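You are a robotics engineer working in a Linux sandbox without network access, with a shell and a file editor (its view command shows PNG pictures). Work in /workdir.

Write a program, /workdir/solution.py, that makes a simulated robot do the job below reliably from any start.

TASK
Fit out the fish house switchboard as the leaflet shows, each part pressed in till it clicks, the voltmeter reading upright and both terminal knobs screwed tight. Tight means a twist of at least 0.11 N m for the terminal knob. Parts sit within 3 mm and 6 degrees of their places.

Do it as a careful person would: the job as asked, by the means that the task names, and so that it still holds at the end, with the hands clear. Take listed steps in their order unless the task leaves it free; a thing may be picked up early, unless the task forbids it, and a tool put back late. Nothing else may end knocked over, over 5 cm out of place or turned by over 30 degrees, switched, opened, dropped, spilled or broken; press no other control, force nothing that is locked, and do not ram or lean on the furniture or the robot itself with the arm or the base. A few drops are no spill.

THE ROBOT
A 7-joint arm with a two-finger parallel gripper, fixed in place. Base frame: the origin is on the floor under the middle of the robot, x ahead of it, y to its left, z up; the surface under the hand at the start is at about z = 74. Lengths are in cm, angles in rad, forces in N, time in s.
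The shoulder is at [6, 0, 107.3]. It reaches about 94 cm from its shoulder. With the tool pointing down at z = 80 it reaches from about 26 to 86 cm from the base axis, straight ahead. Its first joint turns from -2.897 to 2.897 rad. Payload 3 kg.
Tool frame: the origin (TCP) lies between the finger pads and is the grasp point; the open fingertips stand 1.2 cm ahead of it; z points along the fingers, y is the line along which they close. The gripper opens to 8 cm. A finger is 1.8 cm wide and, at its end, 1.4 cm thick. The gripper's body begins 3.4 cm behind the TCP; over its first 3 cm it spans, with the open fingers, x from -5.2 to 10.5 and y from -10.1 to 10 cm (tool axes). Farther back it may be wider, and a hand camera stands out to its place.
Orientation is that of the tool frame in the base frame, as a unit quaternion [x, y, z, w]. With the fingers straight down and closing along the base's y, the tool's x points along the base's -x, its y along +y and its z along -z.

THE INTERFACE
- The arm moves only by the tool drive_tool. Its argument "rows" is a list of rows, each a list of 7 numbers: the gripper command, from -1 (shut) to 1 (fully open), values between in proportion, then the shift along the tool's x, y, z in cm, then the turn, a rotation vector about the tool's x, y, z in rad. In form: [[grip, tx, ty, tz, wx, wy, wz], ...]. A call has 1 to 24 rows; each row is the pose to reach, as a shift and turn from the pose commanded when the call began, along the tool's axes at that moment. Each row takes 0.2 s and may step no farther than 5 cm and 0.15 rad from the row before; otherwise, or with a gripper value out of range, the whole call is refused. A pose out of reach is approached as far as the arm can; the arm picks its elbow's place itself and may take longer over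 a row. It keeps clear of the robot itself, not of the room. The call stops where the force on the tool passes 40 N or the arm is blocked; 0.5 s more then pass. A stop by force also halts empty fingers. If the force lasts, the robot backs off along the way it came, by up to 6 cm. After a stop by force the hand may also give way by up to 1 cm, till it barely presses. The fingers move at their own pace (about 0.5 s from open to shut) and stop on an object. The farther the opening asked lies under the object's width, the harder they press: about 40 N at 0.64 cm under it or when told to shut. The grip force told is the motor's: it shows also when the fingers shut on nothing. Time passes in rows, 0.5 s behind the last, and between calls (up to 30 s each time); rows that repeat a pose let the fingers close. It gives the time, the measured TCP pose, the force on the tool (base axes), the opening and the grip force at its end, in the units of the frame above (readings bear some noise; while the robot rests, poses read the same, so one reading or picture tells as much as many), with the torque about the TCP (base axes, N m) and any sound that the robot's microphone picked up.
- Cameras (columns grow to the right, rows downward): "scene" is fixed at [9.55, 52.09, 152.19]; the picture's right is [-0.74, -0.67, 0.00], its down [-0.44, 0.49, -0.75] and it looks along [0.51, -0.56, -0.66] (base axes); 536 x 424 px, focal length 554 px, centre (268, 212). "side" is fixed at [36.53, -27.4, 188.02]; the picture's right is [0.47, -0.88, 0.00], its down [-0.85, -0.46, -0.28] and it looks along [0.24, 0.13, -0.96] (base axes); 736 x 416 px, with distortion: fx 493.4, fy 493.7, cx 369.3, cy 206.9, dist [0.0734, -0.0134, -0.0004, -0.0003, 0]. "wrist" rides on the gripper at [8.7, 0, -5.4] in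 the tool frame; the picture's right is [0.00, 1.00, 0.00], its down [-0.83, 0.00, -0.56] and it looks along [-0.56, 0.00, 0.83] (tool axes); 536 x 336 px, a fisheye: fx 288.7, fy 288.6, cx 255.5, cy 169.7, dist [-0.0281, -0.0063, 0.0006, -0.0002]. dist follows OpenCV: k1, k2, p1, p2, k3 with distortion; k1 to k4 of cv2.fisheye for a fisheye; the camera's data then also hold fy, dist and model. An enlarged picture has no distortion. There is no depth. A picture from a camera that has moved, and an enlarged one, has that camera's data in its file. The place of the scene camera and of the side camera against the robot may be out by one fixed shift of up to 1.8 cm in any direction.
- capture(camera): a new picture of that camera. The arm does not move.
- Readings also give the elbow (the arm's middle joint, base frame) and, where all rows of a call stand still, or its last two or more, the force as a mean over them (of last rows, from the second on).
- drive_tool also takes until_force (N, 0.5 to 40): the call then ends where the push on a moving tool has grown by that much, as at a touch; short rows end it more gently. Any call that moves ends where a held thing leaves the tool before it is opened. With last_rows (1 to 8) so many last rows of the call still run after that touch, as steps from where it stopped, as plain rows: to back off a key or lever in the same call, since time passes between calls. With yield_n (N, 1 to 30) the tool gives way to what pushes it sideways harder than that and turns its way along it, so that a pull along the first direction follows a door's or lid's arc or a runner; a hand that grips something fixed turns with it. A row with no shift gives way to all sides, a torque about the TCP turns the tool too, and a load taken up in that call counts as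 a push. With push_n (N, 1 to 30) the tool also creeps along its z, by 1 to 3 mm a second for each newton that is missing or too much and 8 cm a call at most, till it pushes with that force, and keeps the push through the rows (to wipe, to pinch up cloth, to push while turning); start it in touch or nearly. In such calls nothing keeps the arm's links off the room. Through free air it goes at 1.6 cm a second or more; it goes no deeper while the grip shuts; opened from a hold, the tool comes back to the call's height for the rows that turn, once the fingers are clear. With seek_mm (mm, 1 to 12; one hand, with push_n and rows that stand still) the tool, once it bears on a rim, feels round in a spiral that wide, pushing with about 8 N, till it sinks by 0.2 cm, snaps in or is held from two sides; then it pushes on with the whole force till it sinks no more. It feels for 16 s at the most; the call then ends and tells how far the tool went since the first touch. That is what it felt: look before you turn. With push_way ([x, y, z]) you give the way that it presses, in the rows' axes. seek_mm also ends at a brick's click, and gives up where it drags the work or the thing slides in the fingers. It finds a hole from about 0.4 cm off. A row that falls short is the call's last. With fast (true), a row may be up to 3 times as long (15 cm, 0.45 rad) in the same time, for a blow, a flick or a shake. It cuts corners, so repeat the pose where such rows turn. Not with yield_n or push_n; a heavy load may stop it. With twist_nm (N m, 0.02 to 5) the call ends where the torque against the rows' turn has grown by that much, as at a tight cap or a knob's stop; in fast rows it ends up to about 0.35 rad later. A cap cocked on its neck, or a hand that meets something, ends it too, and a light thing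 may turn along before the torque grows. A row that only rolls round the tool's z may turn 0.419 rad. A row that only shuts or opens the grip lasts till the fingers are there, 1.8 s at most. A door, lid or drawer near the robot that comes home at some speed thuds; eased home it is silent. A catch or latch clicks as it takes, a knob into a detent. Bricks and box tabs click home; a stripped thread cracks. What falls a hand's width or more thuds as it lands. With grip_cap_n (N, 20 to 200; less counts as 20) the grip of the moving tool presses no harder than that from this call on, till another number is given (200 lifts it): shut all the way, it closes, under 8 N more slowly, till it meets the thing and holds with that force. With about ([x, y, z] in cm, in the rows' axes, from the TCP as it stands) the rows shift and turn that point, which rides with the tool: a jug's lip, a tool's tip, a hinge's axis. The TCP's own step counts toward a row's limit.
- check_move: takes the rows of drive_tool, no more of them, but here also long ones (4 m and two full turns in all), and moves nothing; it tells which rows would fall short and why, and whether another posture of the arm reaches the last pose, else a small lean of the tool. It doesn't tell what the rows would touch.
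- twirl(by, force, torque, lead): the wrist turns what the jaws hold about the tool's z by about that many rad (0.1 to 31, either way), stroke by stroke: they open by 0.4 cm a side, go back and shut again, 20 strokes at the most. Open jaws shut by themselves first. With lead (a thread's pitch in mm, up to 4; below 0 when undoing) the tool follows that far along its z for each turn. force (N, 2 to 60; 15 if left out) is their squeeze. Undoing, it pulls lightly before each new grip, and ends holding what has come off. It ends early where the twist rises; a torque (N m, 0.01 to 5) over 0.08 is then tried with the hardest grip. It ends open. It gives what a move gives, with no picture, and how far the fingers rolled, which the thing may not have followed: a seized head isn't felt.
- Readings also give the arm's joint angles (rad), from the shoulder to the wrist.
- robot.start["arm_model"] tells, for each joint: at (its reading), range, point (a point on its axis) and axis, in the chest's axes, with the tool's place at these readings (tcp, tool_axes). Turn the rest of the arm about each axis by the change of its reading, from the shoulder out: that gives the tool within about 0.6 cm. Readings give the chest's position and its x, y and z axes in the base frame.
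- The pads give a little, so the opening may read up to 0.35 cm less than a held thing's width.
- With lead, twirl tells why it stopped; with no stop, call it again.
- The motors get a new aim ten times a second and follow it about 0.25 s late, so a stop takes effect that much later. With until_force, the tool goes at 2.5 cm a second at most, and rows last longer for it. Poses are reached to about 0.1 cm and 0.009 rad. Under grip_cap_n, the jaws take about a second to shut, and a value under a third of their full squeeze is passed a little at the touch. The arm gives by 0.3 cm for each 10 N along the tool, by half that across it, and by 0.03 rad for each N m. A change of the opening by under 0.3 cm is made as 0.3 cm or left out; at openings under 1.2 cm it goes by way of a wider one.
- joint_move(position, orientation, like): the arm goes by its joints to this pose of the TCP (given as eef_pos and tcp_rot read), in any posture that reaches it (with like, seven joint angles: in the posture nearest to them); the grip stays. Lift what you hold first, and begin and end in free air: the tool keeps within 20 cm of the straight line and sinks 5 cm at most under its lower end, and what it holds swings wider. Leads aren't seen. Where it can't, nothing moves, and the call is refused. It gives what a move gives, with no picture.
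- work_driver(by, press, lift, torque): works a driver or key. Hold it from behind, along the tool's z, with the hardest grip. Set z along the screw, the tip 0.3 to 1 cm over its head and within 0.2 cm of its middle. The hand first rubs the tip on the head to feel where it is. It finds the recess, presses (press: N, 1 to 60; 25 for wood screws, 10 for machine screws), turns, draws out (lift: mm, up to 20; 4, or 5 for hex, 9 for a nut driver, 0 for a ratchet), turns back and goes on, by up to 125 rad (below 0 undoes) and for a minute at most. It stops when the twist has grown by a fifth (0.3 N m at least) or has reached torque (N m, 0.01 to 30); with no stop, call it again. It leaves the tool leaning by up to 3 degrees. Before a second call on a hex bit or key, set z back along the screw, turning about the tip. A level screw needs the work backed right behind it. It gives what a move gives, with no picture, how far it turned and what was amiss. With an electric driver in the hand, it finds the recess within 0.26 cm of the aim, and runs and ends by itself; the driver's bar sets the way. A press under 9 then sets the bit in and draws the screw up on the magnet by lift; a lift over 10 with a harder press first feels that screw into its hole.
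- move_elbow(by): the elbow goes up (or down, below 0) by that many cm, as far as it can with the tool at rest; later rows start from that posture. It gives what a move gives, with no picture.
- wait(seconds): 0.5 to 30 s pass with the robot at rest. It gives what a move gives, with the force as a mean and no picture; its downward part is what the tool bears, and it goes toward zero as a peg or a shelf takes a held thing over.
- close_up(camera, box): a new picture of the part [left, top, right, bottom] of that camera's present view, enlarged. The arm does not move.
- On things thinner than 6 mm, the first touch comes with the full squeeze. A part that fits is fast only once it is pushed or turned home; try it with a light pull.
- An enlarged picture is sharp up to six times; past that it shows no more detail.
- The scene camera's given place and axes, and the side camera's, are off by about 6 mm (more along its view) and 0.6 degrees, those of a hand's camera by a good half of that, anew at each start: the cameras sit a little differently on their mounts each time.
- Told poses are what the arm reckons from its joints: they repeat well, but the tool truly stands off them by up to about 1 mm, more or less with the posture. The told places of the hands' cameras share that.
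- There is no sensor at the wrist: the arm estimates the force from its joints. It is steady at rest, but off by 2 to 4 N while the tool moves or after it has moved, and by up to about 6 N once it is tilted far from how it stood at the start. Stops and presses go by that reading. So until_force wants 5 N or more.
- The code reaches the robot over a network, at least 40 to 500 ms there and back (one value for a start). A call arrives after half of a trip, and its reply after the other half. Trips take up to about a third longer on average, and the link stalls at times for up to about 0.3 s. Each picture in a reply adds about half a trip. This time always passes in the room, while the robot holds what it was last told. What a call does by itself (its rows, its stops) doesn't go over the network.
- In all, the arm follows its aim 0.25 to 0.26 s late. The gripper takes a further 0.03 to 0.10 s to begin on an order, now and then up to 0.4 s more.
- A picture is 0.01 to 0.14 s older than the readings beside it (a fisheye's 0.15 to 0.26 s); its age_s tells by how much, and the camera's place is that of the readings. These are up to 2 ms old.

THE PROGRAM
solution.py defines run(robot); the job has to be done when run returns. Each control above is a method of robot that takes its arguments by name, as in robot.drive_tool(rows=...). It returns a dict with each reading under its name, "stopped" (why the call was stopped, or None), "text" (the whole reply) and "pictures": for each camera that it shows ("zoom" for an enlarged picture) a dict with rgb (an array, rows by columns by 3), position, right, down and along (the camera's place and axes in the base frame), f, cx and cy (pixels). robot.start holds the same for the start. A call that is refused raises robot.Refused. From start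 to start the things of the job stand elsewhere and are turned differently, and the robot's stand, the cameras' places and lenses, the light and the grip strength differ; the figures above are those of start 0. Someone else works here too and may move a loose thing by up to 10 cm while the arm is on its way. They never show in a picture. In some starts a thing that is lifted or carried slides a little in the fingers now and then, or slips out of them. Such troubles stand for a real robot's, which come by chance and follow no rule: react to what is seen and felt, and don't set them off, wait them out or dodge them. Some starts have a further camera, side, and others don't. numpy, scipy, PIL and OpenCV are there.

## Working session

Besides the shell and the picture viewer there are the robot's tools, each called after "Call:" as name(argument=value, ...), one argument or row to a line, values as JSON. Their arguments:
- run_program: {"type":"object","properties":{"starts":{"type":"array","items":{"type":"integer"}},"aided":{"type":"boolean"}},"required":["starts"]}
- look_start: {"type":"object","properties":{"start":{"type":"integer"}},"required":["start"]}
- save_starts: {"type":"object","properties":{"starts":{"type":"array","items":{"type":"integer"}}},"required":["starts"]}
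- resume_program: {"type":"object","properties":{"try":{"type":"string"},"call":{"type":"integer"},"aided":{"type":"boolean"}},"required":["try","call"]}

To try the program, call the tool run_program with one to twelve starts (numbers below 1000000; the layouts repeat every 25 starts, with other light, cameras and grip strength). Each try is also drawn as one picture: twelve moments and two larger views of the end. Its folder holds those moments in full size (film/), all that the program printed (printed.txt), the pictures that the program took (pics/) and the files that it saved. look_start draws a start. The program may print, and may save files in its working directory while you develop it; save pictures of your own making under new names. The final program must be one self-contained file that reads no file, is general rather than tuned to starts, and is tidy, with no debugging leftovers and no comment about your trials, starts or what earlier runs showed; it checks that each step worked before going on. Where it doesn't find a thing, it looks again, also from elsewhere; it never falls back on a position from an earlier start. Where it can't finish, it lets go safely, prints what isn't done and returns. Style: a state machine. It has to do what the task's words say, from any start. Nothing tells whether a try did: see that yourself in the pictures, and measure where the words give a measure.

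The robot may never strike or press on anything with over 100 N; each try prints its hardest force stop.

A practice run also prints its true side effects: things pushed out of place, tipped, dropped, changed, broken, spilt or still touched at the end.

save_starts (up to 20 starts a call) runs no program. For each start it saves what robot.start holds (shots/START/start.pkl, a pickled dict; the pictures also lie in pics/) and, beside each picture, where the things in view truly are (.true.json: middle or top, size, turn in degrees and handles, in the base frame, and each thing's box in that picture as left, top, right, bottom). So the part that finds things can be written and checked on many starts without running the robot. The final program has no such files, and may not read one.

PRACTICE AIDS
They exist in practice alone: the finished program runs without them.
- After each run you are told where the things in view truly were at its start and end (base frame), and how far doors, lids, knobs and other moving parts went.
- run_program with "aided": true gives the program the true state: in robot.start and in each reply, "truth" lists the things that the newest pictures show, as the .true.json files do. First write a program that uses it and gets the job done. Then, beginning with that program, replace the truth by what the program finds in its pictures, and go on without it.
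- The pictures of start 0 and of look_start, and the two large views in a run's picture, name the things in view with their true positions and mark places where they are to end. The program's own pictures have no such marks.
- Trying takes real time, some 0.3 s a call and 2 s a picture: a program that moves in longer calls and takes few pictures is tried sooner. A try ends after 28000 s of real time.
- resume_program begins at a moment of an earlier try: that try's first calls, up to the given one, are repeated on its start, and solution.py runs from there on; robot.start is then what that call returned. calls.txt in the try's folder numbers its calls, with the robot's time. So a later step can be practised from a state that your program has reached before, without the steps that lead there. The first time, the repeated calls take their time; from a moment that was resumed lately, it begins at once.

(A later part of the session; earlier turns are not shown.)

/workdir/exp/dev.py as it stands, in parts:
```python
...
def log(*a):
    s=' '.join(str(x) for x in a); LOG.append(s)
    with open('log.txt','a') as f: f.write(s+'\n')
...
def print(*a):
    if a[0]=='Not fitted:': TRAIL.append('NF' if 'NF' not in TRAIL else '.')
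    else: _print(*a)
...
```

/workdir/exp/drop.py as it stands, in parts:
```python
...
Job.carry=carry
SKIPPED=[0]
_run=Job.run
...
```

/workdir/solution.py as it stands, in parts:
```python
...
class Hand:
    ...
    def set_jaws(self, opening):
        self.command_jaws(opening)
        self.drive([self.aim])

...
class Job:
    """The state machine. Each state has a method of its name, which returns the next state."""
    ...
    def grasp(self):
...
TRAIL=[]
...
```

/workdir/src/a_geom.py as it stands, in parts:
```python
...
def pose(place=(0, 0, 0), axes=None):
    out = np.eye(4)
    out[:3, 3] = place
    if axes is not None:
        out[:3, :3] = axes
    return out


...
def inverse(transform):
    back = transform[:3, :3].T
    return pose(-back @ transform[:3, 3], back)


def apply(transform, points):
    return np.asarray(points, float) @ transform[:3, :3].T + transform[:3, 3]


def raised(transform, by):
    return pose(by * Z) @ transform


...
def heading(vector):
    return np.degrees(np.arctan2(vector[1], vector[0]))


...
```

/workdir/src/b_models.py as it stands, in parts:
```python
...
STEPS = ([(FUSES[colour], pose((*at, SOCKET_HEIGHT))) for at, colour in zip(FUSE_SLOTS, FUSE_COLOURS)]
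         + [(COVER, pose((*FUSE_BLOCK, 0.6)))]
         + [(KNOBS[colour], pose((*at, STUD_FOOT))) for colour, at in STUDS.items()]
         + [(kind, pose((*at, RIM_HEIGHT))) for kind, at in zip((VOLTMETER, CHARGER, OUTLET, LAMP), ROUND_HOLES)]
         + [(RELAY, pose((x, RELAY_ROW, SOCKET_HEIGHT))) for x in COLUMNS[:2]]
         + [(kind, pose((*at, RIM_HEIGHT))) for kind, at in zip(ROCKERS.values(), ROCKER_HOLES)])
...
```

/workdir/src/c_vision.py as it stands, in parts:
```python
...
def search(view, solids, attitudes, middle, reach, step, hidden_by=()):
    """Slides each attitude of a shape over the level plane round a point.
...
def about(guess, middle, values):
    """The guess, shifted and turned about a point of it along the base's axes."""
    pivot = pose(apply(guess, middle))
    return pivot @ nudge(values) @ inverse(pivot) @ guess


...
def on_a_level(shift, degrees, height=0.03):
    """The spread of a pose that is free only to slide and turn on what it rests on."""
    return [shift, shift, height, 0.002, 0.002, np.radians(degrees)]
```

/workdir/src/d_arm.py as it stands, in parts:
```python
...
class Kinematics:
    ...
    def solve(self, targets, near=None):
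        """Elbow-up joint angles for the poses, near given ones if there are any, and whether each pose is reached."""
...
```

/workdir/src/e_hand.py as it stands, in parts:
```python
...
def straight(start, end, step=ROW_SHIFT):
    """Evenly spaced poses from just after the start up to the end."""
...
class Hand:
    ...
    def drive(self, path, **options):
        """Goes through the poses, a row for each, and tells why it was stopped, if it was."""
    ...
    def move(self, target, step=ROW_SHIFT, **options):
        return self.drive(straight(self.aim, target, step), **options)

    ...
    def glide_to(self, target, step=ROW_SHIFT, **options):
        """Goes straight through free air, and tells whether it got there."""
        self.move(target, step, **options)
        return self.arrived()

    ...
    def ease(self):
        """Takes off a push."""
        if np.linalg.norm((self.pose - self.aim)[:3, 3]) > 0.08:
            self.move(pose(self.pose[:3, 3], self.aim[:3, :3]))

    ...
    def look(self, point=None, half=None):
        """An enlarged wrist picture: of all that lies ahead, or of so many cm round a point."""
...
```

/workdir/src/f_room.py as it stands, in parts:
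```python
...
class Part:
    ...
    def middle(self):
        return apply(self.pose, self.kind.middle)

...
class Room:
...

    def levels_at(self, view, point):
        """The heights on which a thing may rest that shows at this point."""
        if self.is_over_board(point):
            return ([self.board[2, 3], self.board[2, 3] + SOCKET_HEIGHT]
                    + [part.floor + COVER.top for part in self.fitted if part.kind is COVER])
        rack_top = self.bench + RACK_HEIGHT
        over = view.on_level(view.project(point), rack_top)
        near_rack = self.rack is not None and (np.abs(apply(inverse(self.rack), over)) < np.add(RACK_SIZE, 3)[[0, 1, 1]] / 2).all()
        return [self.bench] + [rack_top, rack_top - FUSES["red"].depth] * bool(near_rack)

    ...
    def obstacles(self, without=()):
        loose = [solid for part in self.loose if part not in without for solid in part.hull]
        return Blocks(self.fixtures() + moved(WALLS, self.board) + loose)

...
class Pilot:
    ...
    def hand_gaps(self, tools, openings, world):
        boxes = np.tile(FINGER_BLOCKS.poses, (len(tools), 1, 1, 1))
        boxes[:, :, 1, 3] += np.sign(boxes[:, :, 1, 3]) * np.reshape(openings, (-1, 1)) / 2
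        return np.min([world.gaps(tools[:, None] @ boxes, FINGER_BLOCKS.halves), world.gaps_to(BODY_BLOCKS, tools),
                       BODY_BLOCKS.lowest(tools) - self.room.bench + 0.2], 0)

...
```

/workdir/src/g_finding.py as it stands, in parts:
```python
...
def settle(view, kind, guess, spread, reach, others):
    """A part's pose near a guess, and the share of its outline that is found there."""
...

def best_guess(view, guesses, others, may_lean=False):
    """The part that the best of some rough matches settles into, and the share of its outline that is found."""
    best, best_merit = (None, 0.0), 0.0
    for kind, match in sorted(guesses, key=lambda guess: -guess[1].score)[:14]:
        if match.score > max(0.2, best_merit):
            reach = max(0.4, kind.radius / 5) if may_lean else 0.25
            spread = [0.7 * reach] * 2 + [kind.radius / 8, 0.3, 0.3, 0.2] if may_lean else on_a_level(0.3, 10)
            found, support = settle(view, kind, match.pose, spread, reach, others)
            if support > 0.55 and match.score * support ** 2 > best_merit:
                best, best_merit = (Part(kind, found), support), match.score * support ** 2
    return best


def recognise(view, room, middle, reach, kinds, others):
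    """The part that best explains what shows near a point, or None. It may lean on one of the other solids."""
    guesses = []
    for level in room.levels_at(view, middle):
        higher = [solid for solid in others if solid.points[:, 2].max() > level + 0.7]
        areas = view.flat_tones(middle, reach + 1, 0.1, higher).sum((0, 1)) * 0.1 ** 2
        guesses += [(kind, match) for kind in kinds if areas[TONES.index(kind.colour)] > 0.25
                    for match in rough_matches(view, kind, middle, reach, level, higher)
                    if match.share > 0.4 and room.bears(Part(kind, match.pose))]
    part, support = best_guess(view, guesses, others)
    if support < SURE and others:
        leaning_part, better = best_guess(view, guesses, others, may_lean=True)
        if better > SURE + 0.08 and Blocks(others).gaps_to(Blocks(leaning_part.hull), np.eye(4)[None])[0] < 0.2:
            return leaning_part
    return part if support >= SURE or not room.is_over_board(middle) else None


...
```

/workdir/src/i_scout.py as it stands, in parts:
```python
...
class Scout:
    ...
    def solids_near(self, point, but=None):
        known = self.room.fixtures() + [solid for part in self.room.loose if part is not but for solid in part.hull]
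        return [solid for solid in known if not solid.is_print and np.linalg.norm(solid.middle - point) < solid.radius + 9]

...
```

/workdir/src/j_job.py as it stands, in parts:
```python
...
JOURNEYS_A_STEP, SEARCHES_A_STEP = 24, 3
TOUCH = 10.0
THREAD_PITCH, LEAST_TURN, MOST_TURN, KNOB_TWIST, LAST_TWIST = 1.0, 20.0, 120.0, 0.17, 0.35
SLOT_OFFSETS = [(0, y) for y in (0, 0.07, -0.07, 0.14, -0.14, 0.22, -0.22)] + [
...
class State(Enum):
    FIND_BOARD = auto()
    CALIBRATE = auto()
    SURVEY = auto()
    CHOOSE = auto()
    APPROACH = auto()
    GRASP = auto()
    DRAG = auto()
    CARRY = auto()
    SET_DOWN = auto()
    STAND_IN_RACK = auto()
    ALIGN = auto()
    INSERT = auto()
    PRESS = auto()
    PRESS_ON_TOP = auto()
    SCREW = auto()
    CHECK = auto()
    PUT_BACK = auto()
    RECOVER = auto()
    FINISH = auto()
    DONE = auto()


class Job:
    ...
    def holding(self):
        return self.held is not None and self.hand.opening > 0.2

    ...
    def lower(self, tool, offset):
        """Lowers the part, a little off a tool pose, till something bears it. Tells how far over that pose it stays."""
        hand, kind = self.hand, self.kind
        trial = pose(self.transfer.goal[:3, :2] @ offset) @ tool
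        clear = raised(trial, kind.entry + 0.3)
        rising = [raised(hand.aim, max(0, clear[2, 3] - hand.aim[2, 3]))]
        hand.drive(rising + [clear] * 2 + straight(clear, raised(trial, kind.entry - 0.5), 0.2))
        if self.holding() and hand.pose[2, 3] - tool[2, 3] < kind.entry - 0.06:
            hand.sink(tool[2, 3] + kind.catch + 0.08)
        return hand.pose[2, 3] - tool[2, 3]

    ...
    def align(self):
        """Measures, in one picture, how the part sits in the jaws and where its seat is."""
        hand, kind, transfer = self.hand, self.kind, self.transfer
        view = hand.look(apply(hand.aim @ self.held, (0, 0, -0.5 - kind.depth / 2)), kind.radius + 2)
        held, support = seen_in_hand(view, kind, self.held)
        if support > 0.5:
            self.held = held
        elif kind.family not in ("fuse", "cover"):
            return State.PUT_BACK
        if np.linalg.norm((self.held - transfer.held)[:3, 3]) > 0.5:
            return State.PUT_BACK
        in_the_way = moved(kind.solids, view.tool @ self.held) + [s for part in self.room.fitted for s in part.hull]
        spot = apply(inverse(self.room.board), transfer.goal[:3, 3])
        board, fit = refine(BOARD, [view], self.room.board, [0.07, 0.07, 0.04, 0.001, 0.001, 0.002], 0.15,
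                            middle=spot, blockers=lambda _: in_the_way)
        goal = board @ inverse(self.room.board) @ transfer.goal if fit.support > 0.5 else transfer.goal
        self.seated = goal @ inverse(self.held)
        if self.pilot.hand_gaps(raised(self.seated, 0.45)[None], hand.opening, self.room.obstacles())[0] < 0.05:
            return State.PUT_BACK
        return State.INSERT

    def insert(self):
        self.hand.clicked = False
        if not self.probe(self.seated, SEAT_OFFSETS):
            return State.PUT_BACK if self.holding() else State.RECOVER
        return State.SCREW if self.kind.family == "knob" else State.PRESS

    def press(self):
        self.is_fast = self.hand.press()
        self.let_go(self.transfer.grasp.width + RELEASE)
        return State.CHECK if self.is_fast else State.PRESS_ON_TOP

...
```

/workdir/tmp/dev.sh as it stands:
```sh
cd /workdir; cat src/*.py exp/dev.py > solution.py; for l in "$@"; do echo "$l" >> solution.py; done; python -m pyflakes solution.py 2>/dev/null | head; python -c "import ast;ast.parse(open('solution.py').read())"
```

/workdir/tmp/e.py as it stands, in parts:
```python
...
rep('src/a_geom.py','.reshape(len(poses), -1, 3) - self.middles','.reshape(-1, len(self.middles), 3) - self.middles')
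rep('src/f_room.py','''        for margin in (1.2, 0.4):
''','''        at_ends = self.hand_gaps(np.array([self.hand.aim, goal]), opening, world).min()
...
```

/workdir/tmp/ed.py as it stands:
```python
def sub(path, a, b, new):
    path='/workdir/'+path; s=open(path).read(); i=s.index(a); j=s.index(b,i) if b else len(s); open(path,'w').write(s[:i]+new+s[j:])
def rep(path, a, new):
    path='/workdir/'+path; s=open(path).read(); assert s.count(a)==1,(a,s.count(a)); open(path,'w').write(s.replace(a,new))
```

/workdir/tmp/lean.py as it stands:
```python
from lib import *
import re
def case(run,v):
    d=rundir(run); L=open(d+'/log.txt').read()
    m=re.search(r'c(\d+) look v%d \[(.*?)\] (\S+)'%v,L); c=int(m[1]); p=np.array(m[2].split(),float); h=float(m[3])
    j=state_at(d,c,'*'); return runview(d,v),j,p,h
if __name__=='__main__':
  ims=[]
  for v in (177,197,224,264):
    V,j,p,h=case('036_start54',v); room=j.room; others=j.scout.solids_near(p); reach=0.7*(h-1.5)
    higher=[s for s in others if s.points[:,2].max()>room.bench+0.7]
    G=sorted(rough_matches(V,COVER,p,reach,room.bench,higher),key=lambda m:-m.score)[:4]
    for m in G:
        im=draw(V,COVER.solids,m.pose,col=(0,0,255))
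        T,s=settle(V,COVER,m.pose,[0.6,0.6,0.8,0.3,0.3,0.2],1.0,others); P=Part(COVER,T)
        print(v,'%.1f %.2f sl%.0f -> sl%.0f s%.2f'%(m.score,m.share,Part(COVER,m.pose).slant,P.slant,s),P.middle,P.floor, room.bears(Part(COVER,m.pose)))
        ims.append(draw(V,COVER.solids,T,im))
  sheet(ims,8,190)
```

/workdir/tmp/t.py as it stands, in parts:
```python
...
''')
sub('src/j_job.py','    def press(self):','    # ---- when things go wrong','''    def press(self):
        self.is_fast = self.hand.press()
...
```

```bash
cd /workdir && cat > tmp/dropstat.py <<'EOF'
import glob,re,sys
for f in sorted(glob.glob('runs/0[234]*/log.txt')):
    if '036' in f: continue
    L=open(f).read().split('\n'); last=''; state=''; 
    for i,l in enumerate(L):
        if '>>' in l: last=l
        if l.startswith('RECOVER'):
            seq=[]; j=i-1
            while j>0 and not L[j].startswith('GRASP'):
                m=re.search(r'(swing|rows \S+) at \[(.*?)\].* w ([\d.]+)',L[j])
                if m: seq.append(m[1][0]+m[3])
                elif L[j][:1].isupper(): seq.append(L[j].split()[0][:3])
                j-=1
            m=re.search(r'>> (\d+) (.*?) \[.*-> (\w+)',last)
            print(f[5:-8],m[2] if m else '',m[3] if m else '',' '.join(seq[::-1][-9:]))
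EOF
python tmp/dropstat.py | cut -c1-130
```

```text
022_start19 relay bench r4.14 r4.14 r2.81 CAR r2.81 r2.81
022_start19 relay bench r4.09 r4.09 r2.81 CAR r2.81 r2.81
022_start19 relay bench r4.09 r4.09 r2.81 CAR r2.81 r2.81
022_start19 relay bench r4.09 r4.09 r2.81 CAR r2.81 r2.81
022_start19 relay bench r4.09 r4.09 r2.81 CAR r2.81 r2.81
022_start19 relay bench r4.09 r4.09 r2.81 CAR r2.81 r2.81
022_start19 relay bench r4.09 r4.09 r2.81 CAR r2.81 r2.81
022_start5 relay bench r4.09 r4.09 r2.8 CAR r0.0
022_start5 relay bench r4.09 r4.09 r2.8 CAR r2.8 r2.8
022_start5 relay bench r4.09 r4.09 r2.8 CAR r2.8 r2.8
022_start5 relay bench r4.09 r4.09 r2.8 CAR r2.8 r2.8
022_start5 relay board PUT r2.66 CAR r2.66 s2.66 SET r2.66 PUT r2.66
025_start4 yellow fuse bench r3.19 r3.19 r3.19 r3.19 r1.78 CAR r1.78 r1.78 s0.0
025_start6 red fuse board r1.78 r1.8 r0.41 CAR r0.41 r0.0
029_start0 power outlet board r4.86 r4.86 r3.43 CAR r0.0
029_start0 blue rocker board r3.71 r3.71 r2.41 CAR r2.41 r2.41 s0.0
029_start13 yellow fuse rack r3.19 r3.19 r3.23 r3.19 r1.78 CAR r1.78 r1.78 s0.0
029_start20 red fuse rack r3.18 r3.18 r3.18 r1.78 CAR r1.78 r1.78 s1.78 r0.0
029_start4 yellow fuse board r0.4 s0.4 r0.4 ALI PUT r0.4 CAR r0.4 s0.0
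029_start5 relay bench r4.09 r4.09 r2.8 CAR r2.8 r0.0
029_start6 relay bench r4.1 r4.1 r2.81 CAR r0.0
034_start11 red fuse bench r3.19 r3.2 r3.19 r1.78 CAR r1.78 s1.78 SET r0.0
035_start26 black knob board r3.29 r3.29 r1.89 CAR r1.89 r1.89 s0.0
035_start36 red fuse bench r2.26 CAR r2.26 r2.26 s2.26 s2.26 r2.26 SET r0.0
035_start44 power outlet board r4.88 r4.88 r3.44 CAR r3.44 r3.44 s0.0
035_start44 green rocker bench r4.81 r4.81 r3.4 CAR r2.41 s0.0
035_start45 red rocker bench r4.79 r4.79 r3.5 CAR r0.0
035_start45 red rocker bench r4.79 r4.79 r3.4 CAR r3.4 s0.0
035_start48 relay bench r4.12 r4.12 r2.79 CAR r2.79 s0.0
035_start48 relay bench r4.07 r4.07 r2.79 CAR r0.0
035_start48 green rocker bench r4.8 r4.8 r3.5 CAR r0.0
035_start48 green rocker bench r3.71 r3.71 r2.41 CAR r0.0
040_start101 blue fuse rack r3.19 r3.19 r3.16 r3.18 r1.79 CAR r0.0
040_start101 relay board r4.1 r4.1 r2.72 CAR r0.0
040_start105 red fuse bench r3.22 r3.22 r3.22 r1.78 CAR r1.78 s1.78 SET r0.0
040_start109 voltmeter board r4.87 r3.46 CAR r3.46 r3.46 s3.43 r3.43 ALI INS
```

```bash
cd /workdir && n=$(grep -n ">> 10 USB.*board" runs/035_start36/log.txt | tail -1 | cut -d: -f1); sed -n "$n,+32p" runs/035_start36/log.txt | sed 's/  */ /g' | cut -c1-170; grep -h "in hand" runs/03[45]*/log.txt runs/040*/log.txt | python -c "
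import sys,re,numpy as np
A=np.array([[float(x) for x in re.findall(r'-?\d+\.?\d*(?:e-?\d+)?',l)] for l in sys.stdin]); print(len(A)); np.set_printoptions(precision=2,suppress=True)
print(A[(np.abs(A[:,3:6]).max(1)>4)|(np.abs(A[:,:3]).max(1)>.4)])"
```

```text
 >> 10 USB charger [77.83 15.66 75.83] sl0 y-56 -> board [69.79 3.78 78.41] tilt 0 width 3.6
APPROACH c533 t1082 cpu57
 c534 t1084 rows 1 at [69.88 9.47 82.49] err [ 0.02 -0.04 0.01] 0.2 F [ 1.8 0.9 -1. ] w 4.94 
 c535 t1085 swing at [77.84 15.69 82.45] err [ 0.01 0.03 -0.03] q [ 0.2 0.9 0. 1.4 -0. 0.9 -2.2] dq 0.03 w 4.94 
 c536 t1086 rows 1 at [77.85 15.7 80.5 ] err [0.02 0.04 0.02] 0.2 F [-0.1 1.3 -0.7] w 4.94 
 c538 look v80 [77.83 15.66 75.83] 3.9621941434419834
 look_again USB charger [77.83 15.66 75.83] sl0 y-56 -> USB charger [77.94 15.77 75.86] sl0 y-56 0.91
GRASP c538 t1088 cpu57
 c539 t1089 rows 1 at [77.92 15.74 80.47] err [-0.02 -0.03 -0.04] 0.2 F [-0.2 1.1 -0.7] w 4.94 
 c540 t1091 rows 3u at [77.98 15.76 78. ] err [ 0.04 -0.01 -0.01] 0.2 F [ 0.9 0.2 -0.1] w 4.94 
 c541 t1093 rows 1 at [77.96 15.76 77.99] err [ 0.02 -0.01 -0.02] 0.2 F [ 1. 0.1 -0.3] w 3.44 
CARRY c541 t1093 cpu57
 c542 t1094 rows 2 at [77.87 15.77 83.82] err [-0.07 -0. -0.01] 0.2 F [0.3 0.7 0. ] w 3.44 
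 c543 t1095 rows 1 at [77.93 15.76 85.84] err [-0.01 -0.01 0.01] 0.2 F [ 0.7 1. -0.5] w 3.44 
 c544 t1097 swing at [69.75 3.78 85.8 ] err [-0.05 0.02 -0.03] q [ 0.1 0.6 0. 1.9 -0. 0.7 -1.8] dq 0.01 w 3.44 
 c545 t1098 rows 1 at [69.81 3.73 84.42] err [ 0.01 -0.03 0.08] 0.3 F [1.1 1.6 0.8] w 3.44 
ALIGN c545 t1098 cpu57
 c547 look v81 [69.78 3.78 81.21] 4.462194143441984
 in hand [ 0.04 -0.04 0.02] [-0.04 -0.38 -0.08] 0.97
 board fit [0.06 0.02 0.02] 0.03 0.95 len 38 [64.05 -2. 78.24]
INSERT c547 t1099 cpu57
 c548 t1102 rows 8 at [69.84 3.79 81.87] err [ 0.04 -0.03 -0.01] 0.3 F [1.6 1.6 0.3] w 3.44 
 c549 t1104 rows 3 at [69.86 3.82 81.18] err [ 0.03 -0.02 -0.04] 0.3 F [0.4 1.3 1.2] w 3.44 
 c550 t1105 rows 3 at [69.86 3.81 80.57] err [ 0.02 -0.06 0.04] 0.3 F [0.4 0.8 0.1] w 3.44 
 c551 t1106 rows 3 at [69.87 3.81 80.21] err [ 0.03 -0.07 0.29] 0.3 F [-2.5 0.1 5.7] w 3.4 
 c552 t1108 rows 2 at [69.87 3.81 80.2 ] err [ 0.07 -0.07 0.64] 0.4 F [-3.1 -0.3 11.4] w 3.4 M [-0.04 -0.03 0.12] 
 probe -> True [0.01 0.06 0.42]
PRESS c552 t1108 cpu57
 c553 t1108 rows 1 at [69.88 3.81 80.2 ] err [0.01 0. 0.6 ] 0.4 F [-5.8 0.1 12.4] w 3.4 M [-0.04 0. 0.15] 
 c554 t1110 rows 2 at [69.84 3.78 80.09] err [ 0.12 -0.03 0.89] 0.5 F [-4.8 -0.9 17. ] w 3.4 M [-0.06 0.07 0.12] snap 
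 c555 t1111 rows 1 at [69.84 3.78 80.09] err [0. 0. 0.] 0.4 F [-0.5 1.1 0.1] w 3.4 
 c556 t1112 rows 1 at [69.85 3.77 80.08] err [ 0.01 -0.01 -0.01] 0.4 F [ 0.2 1. -0.1] w 4.4 
 c557 t1113 rows 1 at [69.82 3.8 82.56] err [-0.02 0.02 -0.03] 0.4 F [ 0.3 0.8 -0.5] w 4.4 
684
[[ 0.03 -0.03  0.42 -0.09  1.04 -0.09  0.94]
 [-0.04 -0.01  0.07  0.04 -0.19 11.81  0.87]]
```

```bash
cd /workdir && cat src/a_geom.py | sed -n 1,90p; cat tmp/ed.py; cat tmp/rec.py
```

```text
"""Fits out the fish house switchboard in the leaflet's order.

Lengths are in cm and poses are 4 x 4 matrices. Everything is found with the wrist
camera, by laying known shapes over its pictures.
"""
import copy
import itertools
from collections import Counter
from dataclasses import dataclass, field
from enum import Enum, auto
from functools import cached_property

import cv2
import numpy as np
from scipy import ndimage
from scipy.spatial.transform import Rotation

X, Y, Z = np.eye(3)


# ---------------------------------------------------------------- poses

def pose(place=(0, 0, 0), axes=None):
    out = np.eye(4)
    out[:3, 3] = place
    if axes is not None:
        out[:3, :3] = axes
    return out


def poses_from(places, axes):
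    out = np.tile(np.eye(4), (len(places), 1, 1))
    out[:, :3, 3], out[:, :3, :3] = places, axes
    return out


def turn(axis, degrees):
    return pose(axes=Rotation.from_rotvec(np.asarray(axis, float) * np.radians(degrees)).as_matrix())


def nudge(six):
    """The pose given by a shift and a rotation vector."""
    return pose(six[:3], Rotation.from_rotvec(six[3:]).as_matrix())


def as_six(transform):
    return np.r_[transform[:3, 3], Rotation.from_matrix(transform[:3, :3]).as_rotvec()]


def inverse(transform):
    back = transform[:3, :3].T
    return pose(-back @ transform[:3, 3], back)


def apply(transform, points):
    return np.asarray(points, float) @ transform[:3, :3].T + transform[:3, 3]


def raised(transform, by):
    return pose(by * Z) @ transform


def unit(vectors):
    return vectors / np.maximum(np.linalg.norm(vectors, axis=-1, keepdims=True), 1e-12)


def heading(vector):
    return np.degrees(np.arctan2(vector[1], vector[0]))


def wrapped(degrees):
    return (degrees + 180) % 360 - 180


def angle_between(a, b):
    return np.degrees(np.arccos(np.clip(unit(a) @ unit(b), -1, 1)))


# ---------------------------------------------------------------- solids

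class Solid:
    """A convex body of one paint: a stack of rings with equally many corners."""

    def __init__(self, rings, paint, fillet=0.0):
        rings = np.asarray(rings, float)
        self.paint, self.fillet, self.axes = paint, fillet, np.eye(3)
        levels, corners = rings.shape[:2]
        self.points = rings.reshape(-1, 3)
        self.middle = self.points.mean(0)
        self.radius = np.linalg.norm(self.points - self.middle, axis=1).max()
def sub(path, a, b, new):
    path='/workdir/'+path; s=open(path).read(); i=s.index(a); j=s.index(b,i) if b else len(s); open(path,'w').write(s[:i]+new+s[j:])
def rep(path, a, new):
    path='/workdir/'+path; s=open(path).read(); assert s.count(a)==1,(a,s.count(a)); open(path,'w').write(s.replace(a,new))
# rec.py RUN v v ... : recognise anew in logged close views
from lean import *
ims=[]
for a in sys.argv[1:]:
  r,ns=a.split(':')
  for v in map(int,ns.split(',')):
    V,j,p,h=case(r,v); room=j.room; kinds=j.scout.missing() or j.scout.wanted()
    t=time.time(); part=recognise(V,room,p,6 if h==8 else max(1.5,0.7*(h-1.5)),kinds,j.scout.solids_near(p)); im=V.raw[:,:,::-1].copy()
    print(r,v,[k.name for k in kinds][:3],None if part is None else (part.kind.name,part.middle,round(part.slant),round(part.floor,2)),'%.1fs'%(time.time()-t))
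    if part: draw(V,part.kind.solids,part.pose,im)
    cv2.putText(im,str(v),(5,30),0,1,(0,255,255),2); ims.append(im)
sheet(ims,min(4,len(ims)),380)
```

```bash
cd /workdir/tmp && python - <<'EOF'
from ed import sub, rep
rep('src/f_room.py','''    def levels_at(self, view, point):''','''    def open_seats(self, kind):
        """The poses in which a part of this kind would lie loosely in a seat that is still free."""
        return [raised(self.board @ seat, kind.catch) for other, seat in STEPS[len(self.fitted):] if other.family == kind.family]

    def levels_at(self, view, point):''')
rep('src/g_finding.py','''def best_guess(view''','''def seated_match(view, kind, seat, others):
    """The match of a part that lies in a seat, of which only the upper end shows."""
    showing = [solid for solid in kind.solids if solid.middle[2] > 0]
    higher = [solid for solid in others if solid.points[:, 2].max() > seat[2, 3] + kind.top]
    return search(view, showing, [pose(seat[2, 3] * Z, seat[:3, :3])], apply(seat, kind.top * Z), 0.2, 0.08, higher)[0]


def best_guess(view''')
rep('src/g_finding.py','''    part, support = best_guess(view, guesses, others)
''','''    seated = [(kind, seated_match(view, kind, seat, others)) for kind in kinds for seat in room.open_seats(kind)
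              if np.linalg.norm((seat[:3, 3] - middle)[:2]) < reach + 1]
    guesses += [(kind, match) for kind, match in seated if match.share > 0.4]
    part, support = best_guess(view, guesses, others)
''')
rep('src/j_job.py','''    INSERT = auto()
''','''    INSERT = auto()
    TURN_UPRIGHT = auto()
''')
rep('src/j_job.py','''        rising = [raised(hand.aim, max(0, clear[2, 3] - hand.aim[2, 3]))]
        hand.drive(rising + [clear] * 2 + straight(clear, raised(trial, kind.entry - 0.5), 0.2))''',
'''        risen = raised(hand.aim, max(0, clear[2, 3] - hand.aim[2, 3]))
        hand.drive([risen, *straight(risen, clear), clear, *straight(clear, raised(trial, kind.entry - 0.5), 0.2)])''')
rep('src/j_job.py','''        if self.pilot.hand_gaps(raised(self.seated, 0.45)[None], hand.opening, self.room.obstacles())[0] < 0.05:
            return State.PUT_BACK
        return State.INSERT
''','''        return State.INSERT if self.gets_to(self.seated) else State.PUT_BACK

    def gets_to(self, seated):
        """Whether the arm reaches the pose in which the part is seated, and the hand has room there."""
        hand = self.hand
        return (hand.arm.solve(seated[None], hand.joints)[1][0]
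                and self.pilot.hand_gaps(raised(seated, 0.45)[None], hand.opening, self.room.obstacles())[0] > 0.05)
''')
rep('src/j_job.py','''        return State.SCREW if self.kind.family == "knob" else State.PRESS
''','''        if self.kind.family == "knob":
            return State.SCREW
        return State.TURN_UPRIGHT if self.kind.is_round and self.kind.repeat else State.PRESS

    def turn_upright(self):
        """Looks at the face of a round part that lies in its hole, and turns it till it reads upright."""
        hand, kind = self.hand, self.kind
        wanted = raised(self.transfer.goal, kind.catch)
        hand.ease()
        view = hand.look(apply(wanted, kind.top * Z), kind.radius + 1)
        found, support = settle(view, kind, wanted, on_a_level(0.15, 10, 0.2), 0.2, self.scout.solids_near(wanted[:3, 3]))
        lacking = (heading(wanted[:3, 0]) - heading(found[:3, 0]) + kind.repeat / 2) % kind.repeat - kind.repeat / 2
        if not self.holding():
            return State.RECOVER
        if abs(lacking) < UPRIGHT or support < 0.5:
            return State.PRESS
        self.journeys += 1
        turned = about(hand.aim, apply(inverse(hand.aim), found[:3, 3]), [0, 0, 0, 0, 0, np.radians(lacking)])
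        if self.journeys > JOURNEYS_A_STEP or not self.gets_to(turned):
            return State.PUT_BACK
        hand.move(turned)
        return State.TURN_UPRIGHT
''')
rep('src/j_job.py','TOUCH = 10.0\n','TOUCH, UPRIGHT = 10.0, 2.5\n')
EOF
cd /workdir; sed -n 1,107p src/d_arm.py; cd tmp; cat lean.py | head -30; python rec.py 040_start109:73
```

```text
# ---------------------------------------------------------------- the arm's kinematics

TOOL_DOWN = np.diag([-1.0, 1.0, -1.0])

# The elbow and the wrist stay bent by this much (rad), since the arm may flip over where they are straight.
ELBOW_BEND, WRIST_BEND, WRIST_SWIVEL = 0.5, 0.22, 2.0
ARM_LENGTH, WRIST_BEHIND, WRIST_ASIDE = 72.2, 20.7, 8.8
LEVERS = np.array([75, 75, 40, 55, 22, 25, 12])


def twist_of(axes):
    """The heading (rad) that tool axes have once their lean from straight down is taken out."""
    along = axes[:, :, 2]
    lean = unit(np.cross(-Z, along)) * np.arccos(np.clip(-along[:, 2], -1, 1))[:, None]
    level = Rotation.from_rotvec(-lean).as_matrix() @ axes
    return np.arctan2(-level[:, 1, 0], -level[:, 0, 0])


def leaning(place, facing, tilt):
    """A tool pose whose camera lies on the side of that heading, and whose fingers are swung that way by the tilt."""
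    return pose(place) @ turn(Z, facing + 180) @ pose(axes=TOOL_DOWN) @ turn(Y, tilt)


class Kinematics:
    """Forward and inverse kinematics for many poses at once."""

    def __init__(self, start):
        model = start["arm_model"]
        chest = pose(start["chest position"], np.transpose(start["chest axes"]))
        self.at = np.array(model["at"])
        self.low, self.high = np.transpose(model["range"])
        self.points = apply(chest, model["point"])
        self.axes = unit(np.array(model["axis"]) @ chest[:3, :3].T)
        self.tool = chest @ pose(model["tcp"], np.transpose(model["tool_axes"]))
        self.shoulder = self.points[0]
        self.skew = np.array([np.cross(np.eye(3), axis) for axis in self.axes])

    def forward(self, joints):
        """Tool poses, and each joint's point and axis."""
        count = len(joints)
        turned, shift = np.tile(np.eye(3), (count, 1, 1)), np.zeros((count, 3))
        points, axes = np.zeros((2, count, 7, 3))
        for j, skew in enumerate(self.skew):
            points[:, j], axes[:, j] = turned @ self.points[j] + shift, turned @ self.axes[j]
            angle = (joints[:, j] - self.at[j])[:, None, None]
            turned = turned @ (np.eye(3) + np.sin(angle) * skew + (1 - np.cos(angle)) * (skew @ skew))
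            shift = points[:, j] - turned @ self.points[j]
        return poses_from(shift, turned) @ self.tool, points, axes

    def bearing(self, places):
        offset = np.asarray(places).reshape(-1, 3) - self.shoulder
        return np.arctan2(offset[:, 1], offset[:, 0])

    def roll_for(self, targets):
        """The last joint's angle that goes with each pose's heading, within that joint's range."""
        middle = (self.low[6] + self.high[6]) / 2
        roll = self.bearing(targets[:, :3, 3]) - twist_of(targets[:, :3, :3])
        return (roll - middle + np.pi) % (2 * np.pi) - np.pi + middle

    def within_span(self, targets):
        """A quick test of whether the arm is long enough for each pose."""
        back = ((self.shoulder - targets[:, :3, 3])[:, None] @ targets[:, :3, :3])[:, 0]
        return np.hypot(np.hypot(back[:, 0], back[:, 1]) - WRIST_ASIDE, back[:, 2] + WRIST_BEHIND) < ARM_LENGTH

    def solve(self, targets, near=None):
        """Elbow-up joint angles for the poses, near given ones if there are any, and whether each pose is reached."""
        targets = np.asarray(targets).reshape(-1, 4, 4)
        if near is None:
            near = np.tile([0, 0.4, 0, 1.6, 0, 1.1, 0], (len(targets), 1))
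            near[:, 0], near[:, 6] = self.bearing(targets[:, :3, 3]), self.roll_for(targets)
        low, high = self.low + 0.1, self.high - 0.1
        low[3], low[4], high[4], low[5] = ELBOW_BEND, -WRIST_SWIVEL, WRIST_SWIVEL, WRIST_BEND
        joints = np.clip(np.broadcast_to(near, (len(targets), 7)), low, high)
        for step in range(45):
            tools, points, axes = self.forward(joints)
            miss = np.c_[(targets[:, :3, 3] - tools[:, :3, 3]) / 30,
                         Rotation.from_matrix(targets[:, :3, :3] @ tools[:, :3, :3].transpose(0, 2, 1)).as_rotvec()]
            jacobian = np.concatenate([np.cross(axes, tools[:, None, :3, 3] - points) / 30, axes], 2)
            free = np.where((joints <= low) | (joints >= high), 0.05, 1.0)[:, :, None]
            ease = np.zeros_like(joints)
            ease[:, 2] = -0.3 * joints[:, 2] * (step < 35)
            wanted = miss - (ease[:, :, None] * jacobian).sum(1)
            normal = jacobian.transpose(0, 2, 1) @ (free * jacobian) + (2e-2 if step < 15 else 1e-3) * np.eye(6)
            change = ((free * jacobian) @ np.linalg.solve(normal, wanted[:, :, None]))[:, :, 0] + ease
            joints = np.clip(joints + change * np.minimum(1, 0.3 / np.abs(change).max(1, initial=1e-9))[:, None],
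                             low, high)
        reached = (np.linalg.norm(miss[:, :3], axis=1) < 0.12 / 30) & (np.linalg.norm(miss[:, 3:], axis=1) < 0.01)
        return joints, reached & (np.abs(joints[:, 2]) < 0.3)

    @staticmethod
    def sweep(stops):
        """Closely spaced joint angles on the way from each set of joint angles to the next."""
        return np.vstack([np.linspace(a, b, 3 + int(np.linalg.norm((b - a) * LEVERS) / 2.5))
                          for a, b in zip(stops, stops[1:])])

    def links(self, joints):
        """Boxes that cover the forearm and the wrist: their poses and half sizes."""
        _, points, axes = self.forward(joints)
        elbow, wrist, across = points[:, 3], points[:, 5], axes[:, 5]
        level = unit(np.cross(across, Z + 1e-3 * X))
        forearm = unit(elbow - wrist)
        beside = unit(np.cross(forearm, across))
        poses = [poses_from(wrist, np.stack([across, level, np.cross(across, level)], 2)),
                 poses_from((elbow + wrist) / 2, np.stack([np.cross(beside, forearm), beside, forearm], 2))]
        return np.stack(poses, 1), np.array([(12.0, 5.2, 5.4), (9.0, 6.5, 17.0)])


from lib import *
import re
def case(run,v):
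    d=rundir(run); L=open(d+'/log.txt').read()
    m=re.search(r'c(\d+) look v%d \[(.*?)\] (\S+)'%v,L); c=int(m[1]); p=np.array(m[2].split(),float); h=float(m[3])
    j=state_at(d,c,'*'); return runview(d,v),j,p,h
if __name__=='__main__':
  ims=[]
  for v in (177,197,224,264):
    V,j,p,h=case('036_start54',v); room=j.room; others=j.scout.solids_near(p); reach=0.7*(h-1.5)
    higher=[s for s in others if s.points[:,2].max()>room.bench+0.7]
    G=sorted(rough_matches(V,COVER,p,reach,room.bench,higher),key=lambda m:-m.score)[:4]
    for m in G:
        im=draw(V,COVER.solids,m.pose,col=(0,0,255))
        T,s=settle(V,COVER,m.pose,[0.6,0.6,0.8,0.3,0.3,0.2],1.0,others); P=Part(COVER,T)
        print(v,'%.1f %.2f sl%.0f -> sl%.0f s%.2f'%(m.score,m.share,Part(COVER,m.pose).slant,P.slant,s),P.middle,P.floor, room.bears(Part(COVER,m.pose)))
        ims.append(draw(V,COVER.solids,T,im))
  sheet(ims,8,190)
040_start109 73 ['voltmeter'] ('voltmeter', array([69.87, -0.49, 77.79]), 0, np.float64(75.99)) 1.0s
```

```bash
cd /workdir/tmp && python - <<'EOF'
from ed import sub, rep
sub('src/j_job.py','''        return State.INSERT if self.gets_to''','''    def insert(self)''','''        return State.INSERT if self.has_room(self.seated) else State.PUT_BACK

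    def has_room(self, seated):
        return self.pilot.hand_gaps(raised(seated, 0.45)[None], self.hand.opening, self.room.obstacles())[0] > 0.05

''')
sub('src/j_job.py','''        if self.journeys > JOURNEYS_A_STEP or not self.gets_to''','''    def press(self)''','''        if self.journeys < JOURNEYS_A_STEP and self.has_room(turned) and hand.glide_to(turned):
            return State.TURN_UPRIGHT
        return State.PUT_BACK

''')
EOF
cat > seatfp.py <<'EOF'
from lean import *
import glob,os
n=0
for d in sorted(glob.glob('/workdir/runs/0[34][05]*')):
    r=os.path.basename(d); L=open(d+'/log.txt').read()
    vs=[int(m[1]) for m in re.finditer(r'look v(\d+) \[.*?\] 8\n',L)][:7]
    for v in vs:
        try: V,j,p,h=case(r,v)
        except Exception as e: continue
        room=j.room; others=j.scout.solids_near(p); n+=1
        for kind in j.scout.wanted():
            for seat in room.open_seats(kind):
                if np.linalg.norm((seat[:3,3]-p)[:2])<7:
                    m=seated_match(V,kind,seat,others)
                    if m.share>0.4:
                        T,s=settle(V,kind,m.pose,on_a_level(0.3,10),0.25,others)
                        print(r,v,kind.name,(inverse(room.board)@seat)[:2,3],'share %.2f score %.1f support %.2f'%(m.share,m.score,s))
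print(n)
EOF
OMP_NUM_THREADS=1 python seatfp.py | tail -50
```

```text
Traceback (most recent call last):
  File "/workdir/tmp/seatfp.py", line 5, in <module>
    r=os.path.basename(d); L=open(d+'/log.txt').read()
                             ~~~~^^^^^^^^^^^^^^
FileNotFoundError: [Errno 2] No such file or directory: '/workdir/runs/030_start20/log.txt'
```

```bash
cd /workdir/tmp && sed -i "s#glob.glob('/workdir/runs/0\[34\]\[05\]\*')#glob.glob('/workdir/runs/03[45]*')+glob.glob('/workdir/runs/040*')#" seatfp.py && OMP_NUM_THREADS=1 python seatfp.py | tail -50
```

```text
040_start109 73 voltmeter [-11.5   5.8] share 0.85 score 10.8 support 0.87
040_start109 73 power outlet [-5.8  5.8] share 0.78 score 11.6 support 0.41
040_start109 77 power outlet [-5.8  5.8] share 0.78 score 11.7 support 0.39
040_start109 77 power outlet [-0.1  5.8] share 0.77 score 11.1 support 0.28
040_start109 77 power outlet [-0.1  0. ] share 0.73 score 10.8 support 0.41
040_start109 106 power outlet [-0.1  0. ] share 0.82 score 12.1 support 0.45
040_start109 110 power outlet [-5.8  5.8] share 0.80 score 11.8 support 0.37
8
```

```bash
cd /workdir && python - <<'EOF'
s=open('exp/drop.py').read()
tail=s[s.index('SKIPPED=[0]'):]
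open('exp/drop2.py','w').write('''
# ---- practice only: open the jaws right over the seat, and twist round parts
DROP=0.6; DROPPED=set(); RNG=[None]
_align=Job.align
def align_(j):
    hand,t=j.hand,j.transfer; key=len(j.room.fitted)+SKIPPED[0]; rng=RNG[0]
    if key in DROPPED or rng.random()>DROP:
        out=_align(j)
        if out is State.INSERT and j.kind.is_round and j.kind.repeat and ('tw',key) not in DROPPED:
            DROPPED.add(('tw',key)); a=rng.choice([-1,1])*rng.uniform(4,20); TRAIL.append('TW%.0f'%a)
            j.seated=about(j.seated,apply(j.held,(0,0,0)),[0,0,0,0,0,np.radians(a)])
        return out
    DROPPED.add(key)
    hand.move(raised(hand.aim,rng.uniform(-1.6,2)))
    hand.set_jaws(min(8,t.grasp.opening)); j.held=None
    log('  DROP c%d'%DEV['calls'],j.kind.name,hand.pose[:3,3],hand.reply.get('heard','')); TRAIL.append('D%d'%DEV['calls'])
    return State.RECOVER
Job.align=align_
'''+tail)
EOF
sh tmp/dev.sh FIRST=3; cat exp/drop2.py >> solution.py
```

```text
(no output)
```

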